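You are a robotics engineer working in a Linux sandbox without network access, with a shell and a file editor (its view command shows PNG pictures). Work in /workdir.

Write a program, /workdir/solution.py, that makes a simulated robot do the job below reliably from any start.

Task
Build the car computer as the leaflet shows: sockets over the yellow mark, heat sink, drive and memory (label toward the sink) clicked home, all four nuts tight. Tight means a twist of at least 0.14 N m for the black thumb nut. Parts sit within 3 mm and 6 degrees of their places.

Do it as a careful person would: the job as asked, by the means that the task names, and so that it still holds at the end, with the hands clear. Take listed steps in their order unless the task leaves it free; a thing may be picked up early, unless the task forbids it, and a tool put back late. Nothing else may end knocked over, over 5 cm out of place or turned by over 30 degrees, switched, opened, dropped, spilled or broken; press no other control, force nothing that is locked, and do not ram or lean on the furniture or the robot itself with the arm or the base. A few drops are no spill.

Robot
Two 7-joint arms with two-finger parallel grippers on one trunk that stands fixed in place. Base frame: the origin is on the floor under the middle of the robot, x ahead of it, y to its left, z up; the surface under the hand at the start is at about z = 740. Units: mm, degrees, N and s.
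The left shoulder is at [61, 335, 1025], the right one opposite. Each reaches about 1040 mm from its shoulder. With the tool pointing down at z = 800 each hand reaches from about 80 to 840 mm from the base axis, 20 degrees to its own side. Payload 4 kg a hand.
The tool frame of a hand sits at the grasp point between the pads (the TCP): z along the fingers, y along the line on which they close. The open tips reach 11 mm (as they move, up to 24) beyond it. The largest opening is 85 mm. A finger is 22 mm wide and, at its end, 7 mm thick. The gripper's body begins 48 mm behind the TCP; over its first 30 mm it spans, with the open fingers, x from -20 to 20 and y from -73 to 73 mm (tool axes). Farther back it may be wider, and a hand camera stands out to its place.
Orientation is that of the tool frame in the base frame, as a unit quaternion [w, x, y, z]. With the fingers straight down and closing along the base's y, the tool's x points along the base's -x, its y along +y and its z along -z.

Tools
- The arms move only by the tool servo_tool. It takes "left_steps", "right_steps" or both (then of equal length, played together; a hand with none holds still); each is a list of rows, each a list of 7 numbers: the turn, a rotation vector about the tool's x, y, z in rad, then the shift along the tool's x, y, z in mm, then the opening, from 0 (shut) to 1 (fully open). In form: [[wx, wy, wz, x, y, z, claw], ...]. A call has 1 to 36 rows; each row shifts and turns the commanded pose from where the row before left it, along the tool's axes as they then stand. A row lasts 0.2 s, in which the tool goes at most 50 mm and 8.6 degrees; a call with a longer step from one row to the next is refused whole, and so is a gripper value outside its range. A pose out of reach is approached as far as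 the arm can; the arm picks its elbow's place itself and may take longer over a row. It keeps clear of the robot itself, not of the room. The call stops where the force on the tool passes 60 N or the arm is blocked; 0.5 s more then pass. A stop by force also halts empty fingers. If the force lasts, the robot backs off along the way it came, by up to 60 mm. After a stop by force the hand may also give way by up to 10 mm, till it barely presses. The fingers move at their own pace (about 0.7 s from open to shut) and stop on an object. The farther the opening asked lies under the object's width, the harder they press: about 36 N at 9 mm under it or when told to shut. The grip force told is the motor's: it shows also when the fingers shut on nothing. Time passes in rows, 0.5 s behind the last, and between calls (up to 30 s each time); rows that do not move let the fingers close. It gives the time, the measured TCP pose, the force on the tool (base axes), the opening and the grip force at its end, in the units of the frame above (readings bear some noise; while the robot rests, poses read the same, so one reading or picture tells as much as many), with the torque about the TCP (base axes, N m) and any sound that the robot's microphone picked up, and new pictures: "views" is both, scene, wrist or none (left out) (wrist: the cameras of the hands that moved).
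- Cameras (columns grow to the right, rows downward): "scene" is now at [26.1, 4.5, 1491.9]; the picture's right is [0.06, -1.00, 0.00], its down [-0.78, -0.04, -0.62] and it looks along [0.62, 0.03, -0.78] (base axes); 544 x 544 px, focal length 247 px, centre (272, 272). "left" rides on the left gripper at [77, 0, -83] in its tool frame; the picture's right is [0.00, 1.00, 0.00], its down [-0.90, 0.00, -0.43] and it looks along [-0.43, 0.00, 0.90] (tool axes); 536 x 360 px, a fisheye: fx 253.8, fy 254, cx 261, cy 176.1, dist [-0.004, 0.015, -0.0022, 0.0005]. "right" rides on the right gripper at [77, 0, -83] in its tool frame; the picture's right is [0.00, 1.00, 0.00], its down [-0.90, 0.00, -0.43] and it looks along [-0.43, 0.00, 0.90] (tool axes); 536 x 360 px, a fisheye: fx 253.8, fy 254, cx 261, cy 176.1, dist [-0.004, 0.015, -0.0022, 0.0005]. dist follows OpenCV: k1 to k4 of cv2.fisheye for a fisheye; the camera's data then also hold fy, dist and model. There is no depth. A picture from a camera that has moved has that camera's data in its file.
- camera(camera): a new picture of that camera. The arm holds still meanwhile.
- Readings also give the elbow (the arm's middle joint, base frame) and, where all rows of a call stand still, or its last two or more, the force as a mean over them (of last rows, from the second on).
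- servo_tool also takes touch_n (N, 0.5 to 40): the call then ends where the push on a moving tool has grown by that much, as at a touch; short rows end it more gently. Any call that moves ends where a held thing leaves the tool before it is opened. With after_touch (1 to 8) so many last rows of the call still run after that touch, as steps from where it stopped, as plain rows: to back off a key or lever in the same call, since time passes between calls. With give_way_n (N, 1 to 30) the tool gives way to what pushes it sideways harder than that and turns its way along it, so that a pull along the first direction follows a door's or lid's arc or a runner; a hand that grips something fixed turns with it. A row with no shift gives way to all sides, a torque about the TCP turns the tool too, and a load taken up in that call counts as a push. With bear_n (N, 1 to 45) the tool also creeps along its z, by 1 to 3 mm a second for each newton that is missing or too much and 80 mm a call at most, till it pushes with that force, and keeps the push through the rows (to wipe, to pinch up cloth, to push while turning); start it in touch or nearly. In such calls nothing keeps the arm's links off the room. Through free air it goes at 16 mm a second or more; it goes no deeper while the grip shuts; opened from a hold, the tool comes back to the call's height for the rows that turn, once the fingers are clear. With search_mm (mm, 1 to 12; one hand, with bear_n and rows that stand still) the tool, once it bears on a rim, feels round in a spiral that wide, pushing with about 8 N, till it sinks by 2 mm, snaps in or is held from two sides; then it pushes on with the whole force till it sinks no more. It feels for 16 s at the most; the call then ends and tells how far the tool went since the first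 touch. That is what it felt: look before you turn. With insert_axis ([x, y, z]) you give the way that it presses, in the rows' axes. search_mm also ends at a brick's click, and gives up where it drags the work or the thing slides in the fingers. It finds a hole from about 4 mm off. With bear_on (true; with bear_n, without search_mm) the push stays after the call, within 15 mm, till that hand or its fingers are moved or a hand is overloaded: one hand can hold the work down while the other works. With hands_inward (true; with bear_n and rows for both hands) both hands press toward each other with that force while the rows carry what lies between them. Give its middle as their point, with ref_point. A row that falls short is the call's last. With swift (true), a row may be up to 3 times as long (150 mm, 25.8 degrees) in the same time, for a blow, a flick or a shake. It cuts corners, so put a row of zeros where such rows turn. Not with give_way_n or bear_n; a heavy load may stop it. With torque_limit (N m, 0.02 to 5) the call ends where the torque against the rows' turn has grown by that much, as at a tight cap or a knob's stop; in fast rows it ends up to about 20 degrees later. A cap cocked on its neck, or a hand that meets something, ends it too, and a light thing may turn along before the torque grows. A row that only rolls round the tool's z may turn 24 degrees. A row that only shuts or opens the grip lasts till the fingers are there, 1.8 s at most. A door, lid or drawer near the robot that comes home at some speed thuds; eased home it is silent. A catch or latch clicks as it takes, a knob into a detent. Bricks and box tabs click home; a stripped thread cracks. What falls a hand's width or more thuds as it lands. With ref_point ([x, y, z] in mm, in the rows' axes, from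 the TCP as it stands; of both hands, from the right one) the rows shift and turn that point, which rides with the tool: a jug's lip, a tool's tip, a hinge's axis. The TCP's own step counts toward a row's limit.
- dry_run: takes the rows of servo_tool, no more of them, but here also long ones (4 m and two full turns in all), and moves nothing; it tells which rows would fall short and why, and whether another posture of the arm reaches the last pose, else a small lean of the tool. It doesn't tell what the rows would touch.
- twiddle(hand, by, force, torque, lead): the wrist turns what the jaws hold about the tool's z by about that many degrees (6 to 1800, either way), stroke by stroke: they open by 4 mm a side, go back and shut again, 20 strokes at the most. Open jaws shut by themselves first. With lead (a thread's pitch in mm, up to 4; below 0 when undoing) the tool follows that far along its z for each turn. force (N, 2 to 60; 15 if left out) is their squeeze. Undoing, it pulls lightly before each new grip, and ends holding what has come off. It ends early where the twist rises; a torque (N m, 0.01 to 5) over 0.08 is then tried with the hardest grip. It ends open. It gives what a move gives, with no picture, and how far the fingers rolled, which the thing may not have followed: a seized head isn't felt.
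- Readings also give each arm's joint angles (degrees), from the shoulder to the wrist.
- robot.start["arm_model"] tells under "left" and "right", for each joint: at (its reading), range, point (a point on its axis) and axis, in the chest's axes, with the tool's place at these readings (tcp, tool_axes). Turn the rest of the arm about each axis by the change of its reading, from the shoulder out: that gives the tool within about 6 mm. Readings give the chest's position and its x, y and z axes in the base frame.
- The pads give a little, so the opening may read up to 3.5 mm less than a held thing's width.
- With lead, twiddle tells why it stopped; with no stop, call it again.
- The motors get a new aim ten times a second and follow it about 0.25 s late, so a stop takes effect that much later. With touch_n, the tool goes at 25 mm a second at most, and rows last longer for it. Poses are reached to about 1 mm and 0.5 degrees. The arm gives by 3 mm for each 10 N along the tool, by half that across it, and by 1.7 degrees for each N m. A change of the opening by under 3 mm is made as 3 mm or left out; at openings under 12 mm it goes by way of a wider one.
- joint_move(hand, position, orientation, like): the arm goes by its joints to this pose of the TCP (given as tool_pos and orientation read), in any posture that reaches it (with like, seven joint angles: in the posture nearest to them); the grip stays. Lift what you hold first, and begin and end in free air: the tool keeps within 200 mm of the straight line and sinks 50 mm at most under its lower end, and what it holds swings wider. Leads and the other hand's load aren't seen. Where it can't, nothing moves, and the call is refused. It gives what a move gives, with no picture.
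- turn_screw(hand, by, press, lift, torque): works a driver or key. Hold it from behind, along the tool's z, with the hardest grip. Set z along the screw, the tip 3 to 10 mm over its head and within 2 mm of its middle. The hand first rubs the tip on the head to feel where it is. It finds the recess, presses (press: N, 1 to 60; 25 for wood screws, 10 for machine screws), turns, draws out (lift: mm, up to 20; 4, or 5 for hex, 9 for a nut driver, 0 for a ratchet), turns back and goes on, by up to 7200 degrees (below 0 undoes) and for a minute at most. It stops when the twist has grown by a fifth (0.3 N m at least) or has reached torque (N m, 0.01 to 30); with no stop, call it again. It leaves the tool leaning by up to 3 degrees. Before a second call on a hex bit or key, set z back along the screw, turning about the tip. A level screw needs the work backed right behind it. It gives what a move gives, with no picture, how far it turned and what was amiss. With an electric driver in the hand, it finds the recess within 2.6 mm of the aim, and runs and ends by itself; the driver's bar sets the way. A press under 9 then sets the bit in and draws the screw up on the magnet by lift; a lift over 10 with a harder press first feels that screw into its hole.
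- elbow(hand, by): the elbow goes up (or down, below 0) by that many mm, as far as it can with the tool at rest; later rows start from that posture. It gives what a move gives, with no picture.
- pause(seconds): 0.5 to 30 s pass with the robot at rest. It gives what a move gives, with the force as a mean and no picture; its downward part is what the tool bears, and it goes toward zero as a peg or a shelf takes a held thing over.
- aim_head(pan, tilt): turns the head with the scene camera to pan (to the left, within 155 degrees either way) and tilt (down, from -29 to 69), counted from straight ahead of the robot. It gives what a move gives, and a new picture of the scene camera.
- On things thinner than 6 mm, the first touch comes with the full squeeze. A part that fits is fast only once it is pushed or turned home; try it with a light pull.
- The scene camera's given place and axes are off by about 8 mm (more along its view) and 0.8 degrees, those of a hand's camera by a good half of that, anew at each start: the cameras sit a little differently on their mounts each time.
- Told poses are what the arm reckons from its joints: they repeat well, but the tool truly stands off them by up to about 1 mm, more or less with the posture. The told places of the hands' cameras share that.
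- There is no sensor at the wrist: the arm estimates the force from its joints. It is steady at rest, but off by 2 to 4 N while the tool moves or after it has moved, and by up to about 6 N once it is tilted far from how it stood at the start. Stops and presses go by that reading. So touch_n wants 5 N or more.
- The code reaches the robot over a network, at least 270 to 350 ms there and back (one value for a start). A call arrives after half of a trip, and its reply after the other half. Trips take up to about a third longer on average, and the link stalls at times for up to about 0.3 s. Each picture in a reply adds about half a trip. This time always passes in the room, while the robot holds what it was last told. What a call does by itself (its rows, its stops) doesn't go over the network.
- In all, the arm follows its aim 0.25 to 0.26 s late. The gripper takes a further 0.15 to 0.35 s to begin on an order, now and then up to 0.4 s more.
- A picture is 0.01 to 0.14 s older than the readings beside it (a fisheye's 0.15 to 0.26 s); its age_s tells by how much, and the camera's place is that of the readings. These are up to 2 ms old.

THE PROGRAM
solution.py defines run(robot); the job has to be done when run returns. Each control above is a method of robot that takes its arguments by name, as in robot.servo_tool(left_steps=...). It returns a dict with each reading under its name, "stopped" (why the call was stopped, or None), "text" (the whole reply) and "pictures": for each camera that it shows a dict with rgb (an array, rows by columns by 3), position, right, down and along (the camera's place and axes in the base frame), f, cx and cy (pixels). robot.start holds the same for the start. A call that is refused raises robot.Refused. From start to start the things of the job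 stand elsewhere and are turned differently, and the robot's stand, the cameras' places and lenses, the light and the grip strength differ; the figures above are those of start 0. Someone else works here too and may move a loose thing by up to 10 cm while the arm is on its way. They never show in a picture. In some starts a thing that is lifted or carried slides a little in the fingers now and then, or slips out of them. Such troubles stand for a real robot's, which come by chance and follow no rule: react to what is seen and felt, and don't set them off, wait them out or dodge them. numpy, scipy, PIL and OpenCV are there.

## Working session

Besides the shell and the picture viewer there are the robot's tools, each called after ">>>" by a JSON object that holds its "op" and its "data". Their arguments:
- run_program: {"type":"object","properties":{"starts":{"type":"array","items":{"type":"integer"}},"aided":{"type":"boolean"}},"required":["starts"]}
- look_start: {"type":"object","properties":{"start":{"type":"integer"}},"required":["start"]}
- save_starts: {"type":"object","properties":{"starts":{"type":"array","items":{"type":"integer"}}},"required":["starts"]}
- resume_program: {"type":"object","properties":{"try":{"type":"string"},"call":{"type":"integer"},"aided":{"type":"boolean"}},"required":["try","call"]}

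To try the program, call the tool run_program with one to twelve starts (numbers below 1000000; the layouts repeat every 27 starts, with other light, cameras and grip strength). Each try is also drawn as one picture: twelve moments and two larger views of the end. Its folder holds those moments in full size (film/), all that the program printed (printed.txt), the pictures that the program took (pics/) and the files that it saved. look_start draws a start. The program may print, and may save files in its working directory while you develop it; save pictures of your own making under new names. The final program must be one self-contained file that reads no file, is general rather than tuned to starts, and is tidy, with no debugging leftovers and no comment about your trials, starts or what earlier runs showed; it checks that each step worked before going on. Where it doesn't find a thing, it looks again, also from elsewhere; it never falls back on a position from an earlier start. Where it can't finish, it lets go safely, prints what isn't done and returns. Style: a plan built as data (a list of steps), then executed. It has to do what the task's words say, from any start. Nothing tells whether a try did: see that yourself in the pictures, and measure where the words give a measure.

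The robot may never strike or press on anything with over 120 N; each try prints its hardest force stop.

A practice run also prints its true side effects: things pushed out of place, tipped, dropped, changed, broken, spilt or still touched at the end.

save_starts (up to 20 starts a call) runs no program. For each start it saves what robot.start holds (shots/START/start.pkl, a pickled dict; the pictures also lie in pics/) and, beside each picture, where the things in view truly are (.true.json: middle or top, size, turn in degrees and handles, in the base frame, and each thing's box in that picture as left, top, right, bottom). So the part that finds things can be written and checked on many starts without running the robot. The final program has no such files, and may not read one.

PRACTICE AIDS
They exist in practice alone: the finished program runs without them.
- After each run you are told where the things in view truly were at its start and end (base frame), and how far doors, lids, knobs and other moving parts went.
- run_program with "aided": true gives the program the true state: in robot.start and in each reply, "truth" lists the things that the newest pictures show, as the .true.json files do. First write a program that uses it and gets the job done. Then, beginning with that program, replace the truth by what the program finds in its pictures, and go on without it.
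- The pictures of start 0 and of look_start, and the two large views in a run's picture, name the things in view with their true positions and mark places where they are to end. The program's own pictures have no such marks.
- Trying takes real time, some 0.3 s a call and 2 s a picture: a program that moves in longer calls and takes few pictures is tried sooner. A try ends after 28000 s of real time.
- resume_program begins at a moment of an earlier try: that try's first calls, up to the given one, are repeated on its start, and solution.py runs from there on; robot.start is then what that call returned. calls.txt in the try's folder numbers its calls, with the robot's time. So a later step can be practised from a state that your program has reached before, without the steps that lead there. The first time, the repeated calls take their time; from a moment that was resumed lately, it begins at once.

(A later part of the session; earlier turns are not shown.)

```bash
cd /workdir && cat src/03_vision* src/04_parts*
```

```text
# ---------------------------------------------------------------- pictures and edge fitting

# The hand camera's nominal pose in the tool frame.
CAMERA_IN_TOOL = frame((77.0, 0.0, -82.5), spin((0, 1, 0), -25.5) @ spin(UP, 90))


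class Camera:
    """What is learnt about a hand camera: its mount's correction and how it renders grey."""

    def __init__(self):
        self.mount, self.correction = np.zeros(6), np.eye(4)
        self.grey = np.log([155.0, 148.0, 130.0])

    def remount(self, mount):
        self.mount, self.correction = np.array(mount), nudged(np.eye(4), mount)

    def balance(self, shots):
        """Takes the bright, nearly colourless pixels (the work board's) for grey."""
        logs = np.log(np.concatenate([shot.image[:200:3, 100:-100:3].reshape(-1, 3) for shot in shots]) + 4)
        logs = logs[logs[:, 1] > np.median(logs[:, 1]) - 0.2]
        for tolerance in (0.16, 0.08):
            offset = logs - self.grey
            neutral = np.abs(offset - offset[:, 1:2]).max(1) < tolerance
            if neutral.sum() > 500:
                self.grey = np.median(logs[neutral], axis=0)


class Shot:
    """A hand camera's picture."""

    def __init__(self, picture, camera, opening):
        u, _, vt = np.linalg.svd(np.array([picture["right"], picture["down"], picture["along"]]).T)
        self.told = frame(picture["position"], u @ vt)
        self.tool = self.told @ inverse(CAMERA_IN_TOOL)
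        self.camera = camera
        self.focus = np.array([picture["f"], picture["fy"]])
        self.centre = np.array([picture["cx"], picture["cy"]])
        self.lens = np.r_[picture["dist"][::-1], 1.0]
        self.image = cv2.GaussianBlur(np.asarray(picture["rgb"], np.float32), (0, 0), 0.6)
        self.covers = [(finger_solids(opening), self.tool)]

    @property
    def pose(self):
        return self.told @ self.camera.correction

    def pixels(self, local):
        """Where points given in the camera's frame show."""
        radius = np.maximum(np.hypot(local[..., 0], local[..., 1]), 1e-9)
        angle = np.arctan2(radius, local[..., 2])
        scale = angle * np.polyval(self.lens, angle * angle) / radius
        return local[..., :2] * scale[..., None] * self.focus + self.centre

    def project(self, points):
        return self.pixels(apply(inverse(self.pose), points))

    def rays(self, pixels):
        xy = (np.asarray(pixels, float) - self.centre) / self.focus
        radius = np.maximum(np.linalg.norm(xy, axis=-1, keepdims=True), 1e-9)
        angle = radius
        for _ in range(4):
            angle = radius / np.polyval(self.lens, angle * angle)
        return np.concatenate([xy / radius * np.sin(angle), np.cos(angle)], -1) @ self.pose[:3, :3].T

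    def on_level(self, pixels, z):
        """Where the rays of these pixels meet the level z."""
        rays, eye = self.rays(pixels), self.pose[:3, 3]
        return eye + rays * (z - eye[2]) / np.minimum(rays[..., 2:], -1e-3)

    def sees(self, points, covers=(), margin=2.0):
        """Which points lie in the picture and are not behind the gripper or another cover."""
        pixels = self.project(points)
        size = np.array(self.image.shape[1::-1])
        seen = ((pixels > 5) & (pixels < size - 6)).all(1) & (np.hypot(*(pixels - self.centre).T) < 255)
        for solids, pose in [*self.covers, *covers]:
            seen &= ~hidden(solids, pose, self.pose[:3, 3], points, margin)
        return seen


def sample(image, pixels):
    pixels = pixels.astype(np.float32)
    return cv2.remap(image, pixels[..., 0], pixels[..., 1], cv2.INTER_CUBIC, borderMode=cv2.BORDER_REPLICATE)


class Edges:
    """The picture's edges that lie nearest to a thing's outline at a guessed pose."""

    def __init__(self, shot, solids, pose, reach, covers=()):
        eye = shot.pose[:3, 3]
        pieces = [(*piece, np.tile(TINTS[solid.tint], (len(piece[0]), 1)))
                  for solid in solids if solid.tint for piece in solid.outline(apply(inverse(pose), eye))]
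        points, tangents, inward, tints = (np.concatenate(column) for column in zip(*pieces))
        world = apply(pose, points)
        keep = shot.sees(world, covers) & ~hidden(solids, pose, eye, world, -0.15)
        points, tangents, inward, tints = points[keep], tangents[keep], inward[keep], tints[keep]
        self.shot, self.expected = shot, len(points)
        self.points, self.pixels, self.normals = np.zeros((0, 3)), np.zeros((0, 2)), np.zeros((0, 2))
        if not len(points):
            return
        pixels = shot.project(world[keep])
        along = unit(shot.project(apply(pose, points + 0.1 * tangents)) - pixels)
        normals = along[:, ::-1] * (1, -1)
        normals *= np.sign(((shot.project(apply(pose, points + 0.1 * inward)) - pixels) * normals).sum(1))[:, None]
        offsets = np.arange(-reach - 2, reach + 2.01, 0.5)
        line = pixels[:, None] + offsets[:, None] * normals[:, None]
        colours = sum(sample(shot.image, line + k * along[:, None]) for k in (-0.8, 0, 0.8)) / 3
        slope = np.linalg.norm(colours[:, 4:-2] - colours[:, 2:-4], axis=2)
        logs = np.log(np.maximum(colours, 0) + 8)
        change = logs[:, 6:] - logs[:, :-6]
        score = np.where(tints.any(1)[:, None], (change * tints[:, None]).sum(2), np.abs(change).mean(2))
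        offsets = offsets[3:-3]
        peak = np.zeros(slope.shape, bool)
        peak[:, 1:-1] = (slope[:, 1:-1] >= slope[:, :-2]) & (slope[:, 1:-1] > slope[:, 2:])
        score = np.where(peak & (score > 0.07) & (slope > 2.5),
                         np.sqrt(np.abs(score) * slope) * np.exp(-0.5 * (offsets / (reach + 0.5)) ** 2), 0)
        rows = np.flatnonzero(score.max(1) > 0)
        best = score[rows].argmax(1)
        before, at, after = slope[rows, best - 1], slope[rows, best], slope[rows, best + 1]
        shift = offsets[best] + 0.25 * (before - after) / np.minimum(before - 2 * at + after, -1e-6)
        self.points, self.normals = points[rows], normals[rows]
        self.pixels = pixels[rows] + shift[:, None] * normals[rows]

    def misses(self, pose):
        """How many pixels the outline at this pose lies off each edge."""
        return ((self.shot.project(apply(pose, self.points)) - self.pixels) * self.normals).sum(1)


def solve(misses, start, prior, softness, rounds=3):
    """Robust Gauss-Newton: small misses(x) in pixels, against the pull of prior(x) in sigmas."""
    x, probes = np.array(start, float), np.eye(len(start)) * 1e-3
    for _ in range(rounds):
        miss, pull = misses(x), prior(x)
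        weight = 1 / (1 + (miss / softness) ** 2) / max(softness, 0.7) ** 2
        slopes = np.array([misses(x + probe) - miss for probe in probes]) / 1e-3
        pulls = np.array([prior(x + probe) - pull for probe in probes]) / 1e-3
        x -= np.linalg.solve((slopes * weight) @ slopes.T + pulls @ pulls.T + 1e-6 * np.eye(len(x)),
                             (slopes * weight) @ miss + pulls @ pull)
    return x


def fit(solids, guess, shots, slack, reaches=(6, 4, 2.5, 1.5, 1.5), covers=(), pivot=None, step=np.zeros(6)):
    """The pose that lays the solids' outlines on the pictures' edges, and the share that matches.

    slack: how far (mm and degrees) it may plausibly be off the guess, along and about the pivot frame's axes.
    """
    pivot = frame(apply(guess, corners_of(solids).mean(0))) if pivot is None else pivot
    local = inverse(pivot) @ guess
    for reach in reaches:
        edges = [Edges(shot, solids, nudged(pivot, step) @ local, reach, covers) for shot in shots]
        step = solve(lambda x: np.concatenate([e.misses(nudged(pivot, x) @ local) for e in edges]),
                     step, lambda x: x / slack, reach / 3)
    pose = nudged(pivot, step) @ local
    close = sum((np.abs(e.misses(pose)) < 0.9).sum() for e in edges)
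    return pose, close / max(sum(e.expected for e in edges), 25)


def fit_widely(solids, guess, shots, slack, covers=(), pivot=None, good=0.9):
    """As fit, but while the match is not good it starts afresh from other poses within the slack."""
    best = fit(solids, guess, shots, slack, (4, 2.5, 1.5, 1.5), covers, pivot)
    for step in np.random.default_rng(2).normal(0, 0.8, (16, 6)) * slack:
        if best[1] >= good:
            break
        other = fit(solids, guess, shots, slack, (4, 2.5, 1.5, 1.5), covers, pivot, step)
        if other[1] > best[1] + 0.03:
            best = other
    return best


def calibrate(things, shots):
    """Refines a camera's mount together with the (solids, pose) pairs that its shots show."""
    camera, poses = shots[0].camera, [pose for _, pose in things]
    slack = np.r_[4, 4, 4, 0.5, 0.5, 0.5, np.full(6 * len(poses), 50.0)]
    for reach in (12, 9, 6, 4, 3, 2, 1.5, 1.5):
        edges = [[Edges(shot, solids, pose, reach) for shot in shots] for (solids, _), pose in zip(things, poses)]

        def misses(x):
            camera.remount(x[:6])
            return np.concatenate([e.misses(nudged(pose, step))
                                   for pose, step, seen in zip(poses, x[6:].reshape(-1, 6), edges) for e in seen])

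        x = solve(misses, np.r_[camera.mount, np.zeros(6 * len(poses))], lambda x: x / slack, reach / 3)
        share = (np.abs(misses(x)) < 0.9).sum() / max(sum(e.expected for seen in edges for e in seen), 25)
        poses = [nudged(pose, step) for pose, step in zip(poses, x[6:].reshape(-1, 6))]
    return poses, share


# ---------------------------------------------------------------- the kit

TABLE = 740.0
FINGERS_DOWN = np.diag([-1.0, 1.0, -1.0])


def inside(solids, count, shell=0.0):
    """Evenly scattered points in the solids or, with shell, in a layer that far round them."""
    corners = corners_of(solids)
    points = np.random.default_rng(1).uniform(corners.min(0) - 2 * shell, corners.max(0) + 2 * shell, (20000, 3))
    depth = np.min([solid.distance(points) for solid in solids], axis=0)
    return points[(depth > shell) & (depth < 2 * shell) if shell else depth <= 0][:count]


def turns(tilts, yaws=(0,), ways=(0, 90, 180, 270)):
    """Rotations by each yaw, then over by each tilt about the level axis at each heading."""
    return [spin(spin(UP, way)[:, 0], tilt) @ spin(UP, yaw)
            for tilt in tilts for way in (ways if tilt % 180 else (0,)) for yaw in yaws]


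def spun(rotations, step, tilts=(0,), span=360):
    """The rotations, tipped to four sides by each tilt, then turned about the vertical in steps."""
    return [spin(UP, yaw) @ tip @ turn for turn in rotations for tip in turns(tilts) for yaw in range(0, span, step)]


def rolled(*tilts):
    return turns(tilts, ways=[0])


class Grasp:
    """A tool pose in a part's frame whose pads, closing across `width`, pinch the point `at`.

    The tips reach `bite` beyond that point or, where `floor` is given, down to that height.
    `dip` is how much lower the hand is sent so that the tips surely touch the ground.
    """

    def __init__(self, at, width, yaw, pitch, floor=None, bite=None, aside=0.0, cost=0.0, dip=0.0):
        turn = spin(UP, yaw) @ FINGERS_DOWN @ spin((0, 1, 0), pitch)
        if floor is not None:
            bite = (at[2] - floor - 11 * abs(turn[2, 0])) / -turn[2, 2]
        self.pose = frame(at + turn @ (aside, 0, bite - tip_reach(width)), turn)
        self.pinch = frame(at, turn)
        self.width, self.cost, self.dip = width, cost, dip


def top_grasps(at, width, yaws, pitches, floors, asides=(0,)):
    """Grasps from above; the upright, central one down to the first floor is liked best."""
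    return [Grasp(at, width, yaw, pitch, floor, None, aside, abs(pitch) + 2 * abs(floor - floors[0]) + abs(aside))
            for yaw in yaws for pitch in sorted({*pitches, *np.negative(pitches)})
            for floor in floors for aside in asides]


def tipping_grasps(at, width, pitches, bites, yaws=(90,)):
    """Slanting grasps across a part's x, for turning it over."""
    return [Grasp(at, width, yaw, sign * pitch, bite=bite, aside=aside, cost=4 * (bites[0] - bite) + abs(aside))
            for yaw in yaws for pitch in pitches for sign in (1, -1) for bite in bites for aside in (0, 3, -3)]


def edge_grasps(thickness, width, height, dip):
    """Grasps across y for a part that lies on its face: one corner of each pad reaches down to the ground."""
    return [Grasp((sign * facing * (0.4 - thickness / 2), 0, height), width, 90 - 90 * facing, sign * pitch,
                  bite=0, aside=11 * -sign, cost=5, dip=dip)
            for facing in (1, -1) for sign in (1, -1) for pitch in (28, 36, 45, 54, 62, 89)]


# Where a part goes: the kind of thing it goes on, its pose there, and how far above that it starts to go in.
Seat = namedtuple("Seat", "on pose entry")


class Kind(Body):
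    """A sort of thing: its shape, where it shows which colour, how it may rest and be grasped.

    patches: (solid, colour, weight) with the main colour first. twins: the moves that leave it the same.
    rests: the rotations it usually has; tumbles: further ones after a fall; sides: those it may be laid down in.
    tipping: further grasps, only for putting it down again. holder: the only seat in which it stands upright.
    """

    def __init__(self, name, solids, patches, rests, tumbles=(), sides=(), grasps=(), tipping=(),
                 twins=(np.eye(4),), count=1, holder=None):
        super().__init__(solids)
        self.name, self.count, self.twins, self.holder = name, count, np.array(twins), holder
        self.grasps, self.tipping, self.sides = grasps, tipping, sides
        main = patches[0][0].corners()
        self.middle = main.mean(0)
        self.size = np.linalg.norm(main - self.middle, axis=1).max()
        self.marks = patches[1:]
        self.patches = [(inside([solid], 48), colour, weight) for solid, colour, weight in patches]
        self.shell = inside([patches[0][0]], 2000, 3 + self.size / 60)
        self.feet = np.r_[corners_of(solids[:2]), self.patches[0][0]]
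        self.rests = [self.resting(turn, np.array([0, 0, -holder.entry if holder else 0])) for turn in rests]
        self.tumbles = [self.resting(turn, np.zeros(3)) for turn in tumbles]

    def resting(self, turn, spot):
        """The pose with this rotation whose middle is over the spot and whose lowest point is at its height."""
        return frame(spot - np.r_[(turn @ self.middle)[:2], (self.points @ turn[2]).min()], turn)


def spins(step):
    return [flat(0, 0, 0, yaw) for yaw in range(0, 360, step)]


# Plates and board: origin amid the holes on the top face, sockets and yellow mark toward -x.
STUDS = [(44.0, 54.0), (44.0, -54.0), (-44.0, 54.0), (-44.0, -54.0)]
ALL_ROUND, UPRIGHT, ON_FACES = range(0, 360, 10), rolled(0), turns([90], ways=[90, 270])
ON_SIDES = turns([90], (0, 180), [0])

WORK = Kind("work board",
            [Box((-140, -300, -12), (140, 300, -0.1)), Box((-140, -300, 0), (140, 300, 0), "any"),
             Box((-50, 205, 0), (-30, 285, 6)), Box((-110, 225, 0), (-90, 265, 7.3)),
             Box((11, 136, 0), (119, 264, 10)), Box((7, -270, 0), (123, -130, 10)),
             *[Rod(-35, -125 - 45 * k, 2, 0, 12, "brass") for k in range(4)]],
            [(Box((-140, -300, -2), (140, 300, 2)), "grey", 1)],
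            turns([0], range(-30, 31, 2)))
BASE = Kind("base plate",
            [Box((-68, -80, -6), (68, 80, 0), "dark"), Box((-67, -14.5, 0), (-55.6, 36, 0), "brass"),
             *[Rod(x, y, 4.8, 0, 10) for x, y in STUDS], *[Rod(x, y, 4.8, 10, 10, "brass") for x, y in STUDS],
             *[Rod(x, y, 2.1, 10, 68, "any") for x, y in STUDS]],
            [(Box((-68, -80, -2), (68, 80, 2)), "slate", 1), (Box((-66, -13, -1), (-57, 35, 1)), "brass", 0.5)],
            turns([0, 7], ALL_ROUND),
            grasps=[grasp for x, y in STUDS for yaw in (90, -90)
                    for grasp in top_grasps((x, y, 34), 4, [heading((x, y)) + yaw], [0, 15], [16, 24])])
BOARD = Kind("main board",
             [Box((-54, -64, -1.6), (54, 64, 0)), Box((-54.1, -64.1, 0), (54.1, 64.1, 0), "green"),
              *[Rod(x, y, 2.9, 0, 0, "not green") for x, y in STUDS],
              Box((-23, -7, 0), (23, 39, 6), "dark"), Box((36, -37, 0), (44, 37, 7.5), "light"),
              Box((-4.9, -43.9, 0), (4.9, -22.1, 9), "red"), Box((-54.7, -6, 0), (-36.3, 28, 16.3), "any")],
             [(Box((-54, -64, -2), (54, 64, 2)), "green", 1.2), (Box((-4, -43, 2), (4, -23, 8)), "red", 0.4)],
             spun(UPRIGHT, 10), spun(UPRIGHT, 10, [8, 20, 35]),
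             grasps=top_grasps((0, 16, 4), 46, [0, 180], [0, 6, 12, 18], [1.3]))
PLATE = Kind("top plate",
             [Box((-57.6, -70, -3), (57.6, 70, 0), "any"), Box((-23.9, -23.9, 0), (23.9, 23.9, 13), "dark"),
              *[Rod(x, y, 2.4, 0, 0, "dark") for x, y in STUDS]],
             [(Box((-24, -24, 0), (24, 24, 13)), "dark", 1.2)],
             spun(UPRIGHT, 10, span=180), spun(UPRIGHT, 10, [8, 20, 35], 180),
             grasps=top_grasps((0, 0, 8), 49, [0, 90, 180, 270], [0, 8, 16, 24], [2]), twins=spins(180))

# Small parts: origin amid the lower end. Card and drive are thin along x, the card's label toward -x.
SINK = Kind("heat sink",
            [Box((-19.9, -19.9, 0), (19.9, 19.9, 26), "dark blue")],
            [(Box((-20, -20, 0), (20, 20, 26)), "blue", 1)],
            turns([0, 17, 33], range(0, 90, 15)), spun(rolled(90), 15, [0, 17], 180), ON_SIDES,
            top_grasps((0, 0, 18), 40, [90, 270], [0, 12], [8, 13]),
            [*tipping_grasps((0, 0, 17), 40, [15, 30, 45, 60], [7, 3]),
             *tipping_grasps((0, 0, 9), 40, [120, 135, 150], [7, 3])], spins(90))
CARD = Kind("memory card",
            [Box((-0.5, -33.8, 0), (0.5, 33.8, 30), "dark blue"), Box((-1.6, -31, 8), (1.6, 31, 26)),
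             Box((-1.9, -23.1, 11.2), (-1.62, 23.1, 24.2), "light")],
            [(Box((-1.5, -34, 6), (1.5, 34, 30)), "dark", 1.5)],
            spun(UPRIGHT, 10), spun(ON_FACES, 10, [0, 17]), ON_FACES,
            top_grasps((0, 0, 23), 3, [90, 270], [0, 12], [18]), edge_grasps(3.2, 67.6, 22, 1.5),
            holder=Seat(WORK, frame((-40, 245, 1)), 5))
DRIVE = Kind("flash drive",
             [Box((-3.8, -12.2, 7), (3.8, 12.2, 35), "red"), Box((-2.2, -6, 0), (2.2, 6, 7)),
              *[Box((x, -10, 14.2), (x + 0.28, 10, 30.2), "light") for x in (-4.1, 3.82)]],
             [(Box((-4, -12, 7), (4, 12, 35)), "red", 1.3)],
             turns([0], range(-90, 90, 10)), spun(ON_FACES[:1], 12, [0, 20]) + spun(rolled(90), 12),
             ON_FACES + ON_SIDES, top_grasps((0, 0, 27), 8, [90, 270], [0, 12], [19]),
             edge_grasps(7.6, 24.4, 22, 0) + tipping_grasps((0, 0, 26), 8, [30, 45, 60, 90], [4, 0], (90, 270)),
             holder=Seat(WORK, frame((-100, 245, 1)), 6.3))
SPACER = Kind("spacer",
              [Rod(0, 0, 5.9, 0, 45, "brass"), Rod(0, 0, 2.6, 45, 45, "dark")],
              [(Rod(0, 0, 5, 0, 45), "brass", 1)],
              UPRIGHT + spun(rolled(90), 12, span=180) + spun(rolled(72), 30), spun(rolled(80, 55), 20), ON_SIDES,
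              top_grasps((0, 0, 36), 12, [90], [0, 15], [27, 33], [0, 4, -4]),
              tipping_grasps((0, 0, 35), 12, [30, 45, 60, 75, 90], [4, 2, 1, 0, -1]),
              [twin @ flip for twin in spins(15) for flip in (np.eye(4), frame((0, 0, 45), spin((1, 0, 0), 180)))], 4)
NUT = Kind("thumb nut",
           [Rod(0, 0, 10.8, 4.5, 15, "dark"), Rod(0, 0, 5.9, 0, 4.5, "brass"), Rod(0, 0, 2.6, 15, 15, "dark")],
           [(Rod(0, 0, 10.5, 4.5, 15), "dark", 1), (Rod(0, 0, 5.5, 0, 4), "brass", 0.2)],
           rolled(0, 180) + spun(rolled(90), 30) + spun(rolled(40, 140), 45), spun(rolled(20, 65, 115, 160), 45),
           ON_SIDES, top_grasps((0, 0, 10), 22, [90], [0], [4, 7], [0, 4, -4]),
           [*tipping_grasps((0, 0, 10), 22, range(15, 91, 15), [6, 4, 3, 2, 1]),
            *tipping_grasps((0, 0, 6.5), 22, range(105, 180, 15), [6, 4, 3, 2, 1])], spins(10), 4)
```

```bash
cd /workdir && cat src/05_search* src/06_arm*
```

```text
# ---------------------------------------------------------------- finding things

def ramp(values, none, full):
    return np.clip((values - none) / (full - none), 0, 1)


def colour_maps(shot):
    """How surely each pixel has each colour."""
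    logs = np.log(shot.image + 4) - shot.camera.grey.astype(np.float32)
    level, red, blue = logs[..., 1], logs[..., 0] - logs[..., 1], logs[..., 2] - logs[..., 1]
    plain = ramp(blue, -0.33, -0.2) * ramp(red, -0.3, -0.18) * ramp(red, 0.4, 0.28)
    neutral = ramp(np.maximum(np.abs(red), np.abs(blue)), 0.2, 0.1)
    return {
        "brass": ramp(blue, -0.5, -0.8) * ramp(red, -0.1, 0.05),
        "green": ramp(red, -0.08, -0.25) * ramp(blue, 0.1, -0.05),
        "blue": np.maximum(ramp(blue - red, 0.1, 0.45) * ramp(blue, -0.05, 0.15), 0.6 * ramp(level, -1.5, -2) * plain),
        "red": ramp(red, 0.5, 0.8) * ramp(blue, -0.7, -0.45),
        "dark": ramp(level, -0.4, -0.95) * plain,
        "slate": ramp(level, -0.25, -0.5) * neutral,
        "grey": ramp(level, -0.7, -0.4) * neutral,
    }


def open_view(shot):
    """Which pixels show the room rather than the gripper or the lens's rim."""
    height, width = shot.image.shape[:2]
    pixels = np.stack(np.meshgrid(np.arange(2, width, 4), np.arange(2, height, 4)), -1).reshape(-1, 2)
    seen = shot.sees(shot.pose[:3, 3] + 200 * shot.rays(pixels), margin=3).reshape(height // 4, -1)
    return cv2.resize(seen.astype(np.float32), (width, height), interpolation=cv2.INTER_NEAREST)


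class Votes:
    """For a grid of points over the table, the share of the shots that see each colour there.

    `floor` holds, for each column of the grid, the top of what is known to lie there.
    """

    STEP, RISE = 2.5, 4.0

    def __init__(self, shots, low, high, top):
        self.shots, self.low = shots, np.array([*low, TABLE + 0.5])
        self.steps = np.array([self.STEP, self.STEP, self.RISE])
        self.shape = tuple(np.ceil((np.array([*high, top]) - self.low) / self.steps).astype(int))
        self.floor = np.full(self.shape[:2], TABLE, np.float32)
        views, self.colours = np.zeros(self.shape, np.float32), {}
        for shot in shots:
            first, last = (np.clip(self.cell(shot.pose[:3, 3] + r)[:2], 0, self.shape[:2]) for r in (-330, 330))
            if (last <= first).any():
                continue
            window = np.s_[first[0]:last[0], first[1]:last[1]]
            ground = self.place(np.stack(np.mgrid[(*window, slice(1))], -1))[:, :, 0]
            pixels = np.stack([shot.project(ground + level * self.RISE * UP).astype(np.float32)
                               for level in range(self.shape[2])], 2).reshape(len(ground), -1, 2)
            usable = open_view(shot)

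            def gather(values):
                return cv2.remap(values * usable, pixels, None, cv2.INTER_LINEAR).reshape(*ground.shape[:2], -1)

            views[window] += gather(1)
            for colour, values in colour_maps(shot).items():
                self.colours.setdefault(colour, np.zeros(self.shape, np.float32))[window] += gather(values)
        if not self.colours:
            raise Trouble("the cameras could not get a view of the place")
        for values in self.colours.values():
            values /= np.maximum(views, 1.5)

    def cell(self, points):
        return np.round((points - self.low) / self.steps).astype(int)

    def place(self, cells):
        return self.low + cells * self.steps

    def at(self, colour, points):
        cells = np.clip(self.cell(points), 0, np.array(self.shape) - 1)
        return self.colours[colour][cells[..., 0], cells[..., 1], cells[..., 2]]

    def explain(self, thing):
        """Builds a known thing into the floor and takes out the votes that it accounts for."""
        for solid in thing.kind.solids:
            corners = apply(thing.pose, solid.corners())
            outline = cv2.convexHull(self.cell(corners)[:, 1::-1].astype(np.int32))
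            top = np.sort(corners[:, 2])[len(corners) // 2]
            self.floor = np.maximum(self.floor, cv2.fillConvexPoly(np.zeros_like(self.floor), outline, top))
        if thing.kind is WORK:
            return
        corners = thing.points
        first, last = np.clip(self.cell(np.array([corners.min(0) - 12, corners.max(0) + 15])), 0, self.shape)
        window = tuple(slice(a, b) for a, b in zip(first, last))
        points = apply(inverse(thing.pose), self.place(np.stack(np.mgrid[window], -1)))
        shape, points = points.shape[:3], points.reshape(-1, 3)
        outside = (thing.kind.distance(points) > 2.5).reshape(shape)
        for values in self.colours.values():
            values[window] *= outside
        for solid, colour, _ in thing.kind.marks:
            self.colours[colour][window] *= (solid.distance(points) > 10).reshape(shape)

    def template(self, kind, rest):
        """The (points, colour, weight) whose votes add up to the score of a pose."""
        patches = [(apply(rest, points), colour, weight) for points, colour, weight in kind.patches]
        body, shell = patches[0][0][:, 2], apply(rest, kind.shell)
        shell = shell[(shell[:, 2] > body.min()) & (shell[:, 2] < body.max())][:64]
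        return [*patches, (shell, patches[0][1], -1)]

    def score(self, kind, pose):
        return sum(weight * self.at(colour, points).mean() for points, colour, weight in self.template(kind, pose))

    def search(self, kind, rests, least, allowed=None):
        """Yields, best first, the places where the kind's colours show, each as poses sorted by their score."""
        stride, pad, levels = 1 + int(kind.size / 70), int(max(kind.size, 100) / self.STEP) + 10, self.shape[2]
        above = np.minimum((self.floor[..., None] - TABLE) / self.RISE + np.arange(5), levels - 1).astype(int)
        density = np.take_along_axis(self.colours[kind.patches[0][1]], above, 2).max(2)
        cells = stride * np.argwhere(cv2.blur(density, (int(kind.size / 3),) * 2)[::stride, ::stride] > 0.25)
        if allowed:
            cells = cells[allowed(self.low[:2] + self.STEP * cells)]
        if not len(cells):
            return
        floor = np.pad(cv2.erode(self.floor, np.ones((5, 5))), pad, constant_values=TABLE)
        padded = {colour: np.pad(self.colours[colour], ((pad, pad), (pad, pad), (0, 0)))
                  for _, colour, _ in kind.patches}
        origins = (cells + pad) @ (floor.shape[1], 1)

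        def columns(points):
            return origins + (np.round(points[:, :2] / self.STEP).astype(int) @ (floor.shape[1], 1))[:, None]

        scores, heights = np.zeros((2, len(rests), len(cells)), np.float32)
        for score, height, rest in zip(scores, heights, rests):
            feet = apply(rest, kind.feet).astype(np.float32)
            height += (floor.take(columns(feet)) - feet[:, 2:]).max(0) + feet[:, 2].min()
            for points, colour, weight in self.template(kind, rest):
                level = np.clip((height + (points[:, 2:] - self.low[2])) / self.RISE + 0.5, 0, levels - 1)
                score += weight * padded[colour].take(columns(points) * levels + level.astype(int)).mean(0)
        places = self.low[:2] + self.STEP * cells
        while scores.max() > least:
            away = np.linalg.norm(places - places[scores.max(0).argmax()], axis=1)
            near = np.flatnonzero(away < 8 + kind.size / 10)
            best = near[scores[:, near].argmax(1)]
            order = np.argsort(-scores[np.arange(len(best)), best])
            yield [shifted(rests[k], np.r_[places[best[k]], heights[k, best[k]]]) for k in order]
            scores[:, away < 0.8 * kind.size + 5] = 0


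class Thing:
    def __init__(self, kind, pose, match=0.0):
        self.kind, self.pose, self.match, self.fitted = kind, pose, match, False

    @property
    def middle(self):
        return apply(self.pose, self.kind.middle)

    @property
    def points(self):
        return apply(self.pose, self.kind.points)

    def distance(self, points):
        return self.kind.distance(apply(inverse(self.pose), points))

    def covers(self, point):
        """Whether the point is over or under the thing."""
        return (np.abs(apply(inverse(self.pose), point))[:2] < self.kind.bounds.high[:2]).all()

    def lose(self):
        """Notes that it has fallen: it is to be looked for round the place under it."""
        self.pose, self.match = self.kind.resting(np.eye(3), np.r_[self.middle[:2], TABLE]), 0.0


def covers_of(things):
    return [(thing.kind.solids, thing.pose) for thing in things]


def best_shots(shots, point, count):
    seeing = [shot for shot in shots if shot.sees(np.array([point]))[0]]
    return sorted(seeing, key=lambda shot: np.linalg.norm(shot.pose[:3, 3] - point))[:count]


def lies_flat(pose):
    return np.abs(pose[2, :3]).max() > 0.9993


def resting_slack(pose):
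    """How far a thing may be off a resting pose: little in height and tilt where it lies flat."""
    return (3, 3, 0.3, 0.3, 0.3, 8) if lies_flat(pose) else (3, 3, 3, 7, 7, 8)


def plausible(kind, pose, others):
    """Whether a thing at this pose neither floats nor lies inside another."""
    body, points = apply(pose, kind.patches[0][0]), apply(pose, kind.points)
    if any((other.distance(body) < -0.5).mean() > 0.2 for other in others):
        return False
    return points[:, 2].min() < TABLE + 4 or any(other.distance(points).min() < 4 for other in others)


def recognise(kind, guesses, votes, others):
    """Of the guessed poses, the one whose outline and colours best match the pictures; or None."""
    middle = apply(guesses[0], kind.middle)
    shots = best_shots(votes.shots, middle, 3 if kind.size < 45 else 5)
    others = [other for other in others if other.distance(np.array([middle]))[0] < kind.size + 30]
    classes = [list(itertools.islice((guess for guess in guesses if lies_flat(guess) == level
                                      and (kind is BASE or plausible(kind, guess, others))), 7))
               for level in (True, False)]
    if not shots or not any(classes):
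        return None

    def judged(pose, share):
        points = apply(pose, kind.points)
        sunk = max([TABLE - points[:, 2].min(), *(-other.distance(points).min() for other in others)])
        doubt = 0.05 * np.clip(sunk - 2, 0, 4) + 0.06 * (not lies_flat(pose))
        return Thing(kind, pose, share + 0.5 * votes.score(kind, pose) - doubt)

    covers = covers_of(others)
    trials = [(Thing(kind, guess), resting_slack(guess)) for guess in classes[0] + classes[1]]
    for reaches, keep in (((6, 4, 2) if kind.size < 100 else (14, 10, 6, 4, 2), 4), ((3, 2, 1.5), 1)):
        trials = [(judged(*fit(kind.solids, thing.pose, shots, slack, reaches, covers)), slack)
                  for thing, slack in trials]
        trials = sorted(trials, key=lambda trial: -trial[0].match)[:keep]
    best, slack = trials[0]
    if kind.size < 45 and best.match > 0.5:
        other = judged(*fit_widely(kind.solids, best.pose, shots, slack, covers, good=0.85))
        best = other if other.match > best.match else best
    return best


# ---------------------------------------------------------------- arms

ROOF = TABLE + 108  # a hand or load above this height clears all that is on the bench
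STIFFNESS = 1.5  # N/mm
ELBOW_RADIUS = 78
HAND_BALLS = np.array([(0, 0, -309, 68), (70, 0, -94, 72), (0, 0, -45, 85)])  # round wrist, camera and fingers


def tool_pose(at, yaw, lean=(0, 0, 0)):
    """Fingers down, turned by yaw (0: camera toward the robot), then leant by a rotation vector."""
    return frame(at, rotation(lean) @ spin(UP, yaw) @ FINGERS_DOWN)


def backed(tool, distance):
    return shifted(tool, -distance * tool[:3, 2])


def view_pose(target, distance, yaw, pitch, roll):
    """A tool pose from which the camera sees the target just above the fingers."""
    tool = tool_pose((0, 0, 0), yaw) @ frame(turn=spin((1, 0, 0), roll) @ spin((0, 1, 0), pitch))
    return shifted(tool, target - apply(tool @ CAMERA_IN_TOOL, distance * unit((0, -0.14, 1))))


class Walls:
    """Planes that the arms keep off, each given by a point and the direction away from it."""

    def __init__(self, points, normals):
        self.normals = unit(normals)
        self.offsets = (self.normals * points).sum(1)

    def clearance(self, points):
        return (points @ self.normals.T - self.offsets).min(-1)


class Linkage:
    """An arm's joints. The robot turns them as little as it can, so its postures can be foreseen."""

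    def __init__(self, model, chest):
        self.points, self.axes = np.add(model["point"], chest), np.array(model["axis"])
        self.at, self.limits = np.array(model["at"]), np.array(model["range"])[:, 1]
        self.tool = frame(np.add(model["tcp"], chest), np.transpose(model["tool_axes"]))

    def chain(self, angles):
        """The joints' places, the tool's pose and how each joint moves it (in radians and 300 mm)."""
        moved, points, axes = np.eye(4), [], []
        for point, axis, change in zip(self.points, self.axes, angles - self.at):
            points.append(apply(moved, point))
            axes.append(moved[:3, :3] @ axis)
            turn = spin(axis, change)
            moved = moved @ frame(point - turn @ point, turn)
        tool = moved @ self.tool
        return np.array(points), tool, np.c_[np.cross(axes, tool[:3, 3] - points) / 300, axes].T

    def toward(self, angles, goal):
        for share in (0.5, 1, 1):
            _, tool, slopes = self.chain(angles)
            miss = np.r_[np.degrees(goal[:3, 3] - tool[:3, 3]) / 300, rotation_vector(goal[:3, :3] @ tool[:3, :3].T)]
            angles = angles + share * slopes.T @ np.linalg.solve(slopes @ slopes.T + 1e-4 * np.eye(6), miss)
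        return angles

    def swings(self, angles):
        """Runs of postures, each a small step from the last, that swing the elbow while the tool stays put."""
        _, tool, slopes = self.chain(angles)
        free, runs = np.linalg.svd(slopes)[2][-1], [[]]
        for way in (free, -free):
            run, posture = [], angles
            for _ in range(9):
                posture = self.toward(posture + 28 * way, tool)
                if (np.abs(posture) > self.limits - 2)[::2].any() or (np.abs(posture) > self.limits).any():
                    break
                run = [*run, posture]
                runs.append(run)
                onward = np.linalg.svd(self.chain(posture)[2])[2][-1]
                way = onward * np.sign(onward @ way)
        return runs


class Arm:
    def __init__(self, robot, name, readings):
        self.robot, self.name, self.readings = robot, name, readings
        self.linkage = Linkage(robot.start["arm_model"][name], robot.start["chest position"])
        joints = self.linkage.points
        self.shoulder, self.hand = joints[1], math.dist(self.linkage.tool[:3, 3], joints[5])
        self.upper, self.fore = math.dist(joints[1], joints[3]), math.dist(joints[3], joints[5])
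        self.side = 1 if name == "left" else -1
        outward = np.array([[0, self.side, 0]])
        self.walls = Walls(self.shoulder + 180 * outward, -outward)  # assumed until the bench has been seen
        self.shunned = []  # tool poses that have led to trouble
        self.camera, self.bias = Camera(), np.zeros(3)
        self.claw, self.clicked = 85.0, False
        self.load, self.width = None, 0.0
        self.held = self.gripped = np.eye(4)  # the load's pose in the tool's frame: as last seen, and as taken
        self.aim = self.pose  # the pose last commanded, from which the next rows count

    def read(self, key):
        return np.array(self.readings[f"{self.name}_{key}"], float)

    @property
    def opening(self):
        return float(self.read("grip_width"))

    @property
    def pose(self):
        w, x, y, z = self.read("orientation")
        return frame(self.read("tool_pos") + self.bias, Rotation.from_quat([x, y, z, w]).as_matrix())

    def call(self, control, **arguments):
        try:
            reply = getattr(self.robot, control)(**arguments)
        except self.robot.Refused as refusal:
            raise Blocked(f"the robot refused a move: {refusal}") from None
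        self.readings.update(reply)
        stopped = reply.get("stopped") or ""
        if control != "camera" and ("now the measured one" in stopped or control != "servo_tool"):
            self.aim = self.pose
        self.clicked |= any(line.startswith("heard") and ("snap" in line or "click" in line)
                            for line in reply["text"].splitlines())
        if self.load:
            self.load.pose = self.pose @ self.held
            if self.opening < 0.6 * self.width or "left the tool" in stopped:
                thing, self.load = self.load, None
                thing.lose()
                raise Trouble(f"the {thing.kind.name} slipped out of the fingers")
        return reply

    # ---- what is within reach

    def wrist(self, tools):
        """Where the wrist is, seen from the shoulder, for one tool pose or an array of them."""
        return tools[..., :3, 3] - self.hand * tools[..., :3, 2] - self.shoulder

    def spare(self, tools):
        return self.upper + self.fore - np.linalg.norm(self.wrist(tools), axis=-1)

    def bearing(self, tools):
        wrist = self.wrist(tools)
        return np.degrees(np.arctan2(wrist[..., 1], wrist[..., 0]))

    def wrist_angles(self, tools):
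        """With the elbow up: how far the forearm is turned, the wrist bent and the hand rolled."""
        wrist, bearing = self.wrist(tools), np.radians(self.bearing(tools))
        span = np.linalg.norm(wrist, axis=-1)
        dip = np.arccos(wrist[..., 2] / span) + np.arccos(
            np.clip((span ** 2 + self.fore ** 2 - self.upper ** 2) / (2 * span * self.fore), -1, 1))
        along, under = (np.einsum("i...,...ij->j...", [np.sin(a) * np.cos(bearing), np.sin(a) * np.sin(bearing),
                                                       np.cos(a)], tools[..., :3, :3]) for a in (dip, dip + np.pi / 2))
        off = np.hypot(*along[:2]) + 1e-9
        return np.degrees([np.arccos(np.clip(under[2] / off, -1, 1)), np.arctan2(off, along[2]),
                           np.arctan2(along[1], along[0])])

    def yaw(self, tool, roll=None):
        """The tool's yaw, counted on past a full turn so that it goes with the hand's roll."""
        near = self.bearing(tool) + 180 + (self.wrist_angles(tool)[2] if roll is None else roll)
        return near + wrap(heading((tool[1, 1] - tool[0, 0], -tool[1, 0] - tool[0, 1])) - near)

    def off_walls(self, tools):
        return np.all([self.walls.clearance(tools[..., :3, :] @ (*ball[:3], 1)) > ball[3] for ball in HAND_BALLS], 0)

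    def strain(self, tools):
        """How awkward each tool pose is with the elbow up; infinite where it is out of reach."""
        wrist, spare = self.wrist(tools), np.minimum(self.spare(tools), self.spare(tools + frame(40 * UP) - np.eye(4)))
        span, (turn, bend, roll) = np.linalg.norm(wrist, axis=-1), np.abs(self.wrist_angles(tools))
        lean = np.degrees(np.arccos(np.clip(-tools[..., 2, 2], -1, 1)))
        cost = 0.03 * roll + 0.3 * lean + 0.4 * sum(np.maximum(0, excess) for excess in (
            45 - spare, roll - 110, bend - 95, 35 - bend, turn - 90, 380 - span))
        for pose in self.shunned:
            cost = cost + 25 * (np.abs(tools - pose)[..., :3, :] < (0.35, 0.35, 0.35, 45)).all((-1, -2))
        on_side = self.side * (self.shoulder + wrist)[..., 1] > -170
        possible = np.all([spare > 6, span > 300, turn < 130, bend > 12, bend < 110, roll < 155, lean < 66, on_side], 0)
        return np.where(possible & self.off_walls(tools) & self.off_walls(tools @ frame(-50 * UP)), cost, np.inf)

    def within_reach(self, tool, spare=5):
        """The pose, drawn toward the shoulder as far as it has to be."""
        for _ in range(150):
            if self.spare(tool) >= spare:
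                return tool
            tool = shifted(tool, -2 * unit(self.wrist(tool) * (1, 1, 0)))
        raise Blocked(f"a place lies far out of the {self.name} arm's reach")

    def lowest(self, tool):
        """The height of the lowest point of the hand and its load."""
        points = hand_body(round(self.claw)).points
        if self.load:
            points = np.r_[points, apply(self.held, self.load.kind.points)]
        return apply(tool, points)[:, 2].min()

    # ---- minding the elbow

    def elbow_room(self, angles):
        return self.walls.clearance(self.linkage.chain(angles)[0][3]) - ELBOW_RADIUS

    def foresee(self, angles, path):
        """Along a path: the room between elbow and walls, and how uneasy the posture is (above 1: too much)."""
        rooms, uneases = [], []
        for pose in path:
            angles = self.linkage.toward(angles, self.within_reach(pose, 12))
            elbow, wrist = self.linkage.chain(angles)[0][[3, 5]] - self.shoulder
            across = unit(np.cross(UP, wrist))
            swivel = math.degrees(math.atan2(abs(elbow @ across), elbow @ np.cross(unit(wrist), across)))
            rooms.append(self.elbow_room(angles))
            uneases.append(max(swivel / 45, 1.5 - rooms[-1] / 40, 1.7 - angles[5] / 25,
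                               1.1 + (abs(angles) - self.linkage.limits).max() / 40))
        return np.array(rooms), np.array(uneases)

    def swing_elbow(self, path):
        """Takes up, with the tool at rest, the posture from which the path is easiest."""
        angles = self.read("joint angles")

        def cost(run):
            excess = np.maximum(self.foresee([angles, *run][-1], path)[1] - 0.7, 0)
            return np.average(excess ** 2, weights=0.9 ** np.arange(len(path))) + 0.002 * len(run)

        place = {"position": self.read("tool_pos").tolist(), "orientation": self.read("orientation").tolist()}
        least = min(self.elbow_room(angles), 25)
        runs = [run for run in self.linkage.swings(angles) if all(self.elbow_room(step) >= least for step in run)]
        for posture in min(runs, key=cost):
            self.call("joint_move", hand=self.name, like=posture.tolist(), **place)

    def fly(self, *goals, speed):
        """Moves by way of high goals, halting up there to swing the elbow aside where that is needed."""
        path, done = [self.aim, *self.path(goals, speed, 8)], 0
        high = [k for k, pose in enumerate(path) if self.lowest(pose) > ROOF - 5]
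        for halt in [*high[:-1:5], *high[-1:], len(path) - 1]:
            rooms, uneases = self.foresee(self.read("joint angles"), path[done:])
            if uneases.max() <= 1:
                halt = len(path) - 1
            if rooms[:halt + 1 - done].min() < min(rooms[0], 5):
                raise Blocked(f"the {self.name} elbow would meet a wall")
            if halt > done:
                self.glide(path[done + 1:halt + 1])
            done = halt
            if done == len(path) - 1:
                return
            self.swing_elbow(path[done:])

    # ---- moving

    def path(self, goals, speed, turn):
        """Poses along straight runs through the goals, turning the way round which keeps off the wrist's stop."""
        path, last, yaw0 = [], self.aim, self.yaw(self.aim, -self.side * self.read("joint angles")[6])
        for goal in goals:
            yaw1 = yaw0 + wrap(self.yaw(goal) - yaw0) if gap(last, goal)[1] < 10 else self.yaw(goal)
            lean0, lean1 = (rotation_vector(swing(-UP, pose[:3, 2])) for pose in (last, goal))
            leans = [lean0, lean1]
            if min(np.linalg.norm([lean0, lean1, lean1 - lean0], axis=1)) > 25:  # else the wrist might flip over
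                leans.insert(1, np.zeros(3))
            start, way = last[:3, 3], goal[:3, 3] - last[:3, 3]
            angle = abs(yaw1 - yaw0) + (len(leans) - 1) * np.linalg.norm(np.diff(leans, axis=0), axis=1).max()
            count = max(1, math.ceil(max(np.linalg.norm(way) / speed, angle / turn)))
            for share in np.arange(1, count + 1) / count:
                lean = [np.interp(share, np.linspace(0, 1, len(leans)), part) for part in np.transpose(leans)]
                path.append(tool_pose(start + share * way, yaw0 + share * (yaw1 - yaw0), lean))
            last, yaw0 = path[-1], yaw1
            if np.linalg.norm(way) > 20:
                path.append(last)
        return path

    def play(self, path, **options):
        """Sends the tool through the poses, one to a row, and tells why it was stopped, if it was."""
        for first in range(0, len(path), 36):
            rows = []
            for pose in path[first:first + 36]:
                step, self.aim = inverse(self.aim) @ pose, pose
                rows.append(np.r_[np.radians(rotation_vector(step[:3, :3])), step[:3, 3], self.claw / 85].tolist())
            stopped = self.call("servo_tool", **{f"{self.name}_steps": rows}, views="none", **options)["stopped"]
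            if stopped:
                return stopped
        return None

    def glide(self, path):
        """Follows a path through free air; where the tool ends up corrects what is known of its aim."""
        stopped = self.play(path)
        distance, angle = gap(self.aim, self.pose)
        offset = inverse(self.aim) @ self.pose
        share = 1.0 if stopped or distance > 1.8 or angle > 1.2 else 0.3
        self.aim = nudged(self.aim, share * np.r_[offset[:3, 3], rotation_vector(offset[:3, :3])])
        if stopped:
            raise Blocked(f"the {self.name} arm was {stopped}")

    def move(self, *goals, speed, turn=8.0):
        self.glide(self.path(goals, speed, turn))

    def settle(self, goal):
        """Moves to a nearby pose, and again if it is missed."""
        for _ in range(3):
            self.move(goal, speed=15)
            if gap(goal, self.pose)[0] < 0.9:
                return
        if gap(goal, self.pose)[0] > 3:
            raise Blocked(f"the {self.name} arm fell short")

    def feel(self, goal, speed, force=9):
        """Goes toward the goal till it is there or something holds it up; tells how far it is left short."""
        way = unit(goal[:3, 3] - self.aim[:3, 3])
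        left = np.inf
        for _ in range(6):
            stopped = self.play(self.path([goal], speed, 3), touch_n=force)
            left, before = (goal[:3, 3] - self.pose[:3, 3]) @ way, left
            if stopped:
                self.aim = shifted(goal, -left * way)
            if not stopped or before - left < 1 or left < 1:
                break
        return left

    def press(self, force, **options):
        """Bears straight down with this force, which leaves the aim below the tool by what the arm gives."""
        self.play([self.aim] * 5, bear_n=force, insert_axis=(-self.pose[2, :3]).tolist(), **options)
        over = self.pose if options else self.aim
        self.aim = raised(over, self.pose[2, 3] - over[2, 3] - max(self.read("ft_force")[2], 0) / STIFFNESS)

    def grip(self, opening):
        self.claw = float(min(opening, 85))
        self.play([self.aim])
        return self.opening

    def look(self):
        shot = Shot(self.call("camera", camera=self.name)["pictures"][self.name], self.camera, self.opening)
        drift = shot.tool[:3, 3] - self.pose[:3, 3]
        self.bias, self.aim = self.bias + drift, shifted(self.aim, drift)
        if self.load:
            self.load.pose = shot.tool @ self.held
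        return shot
```

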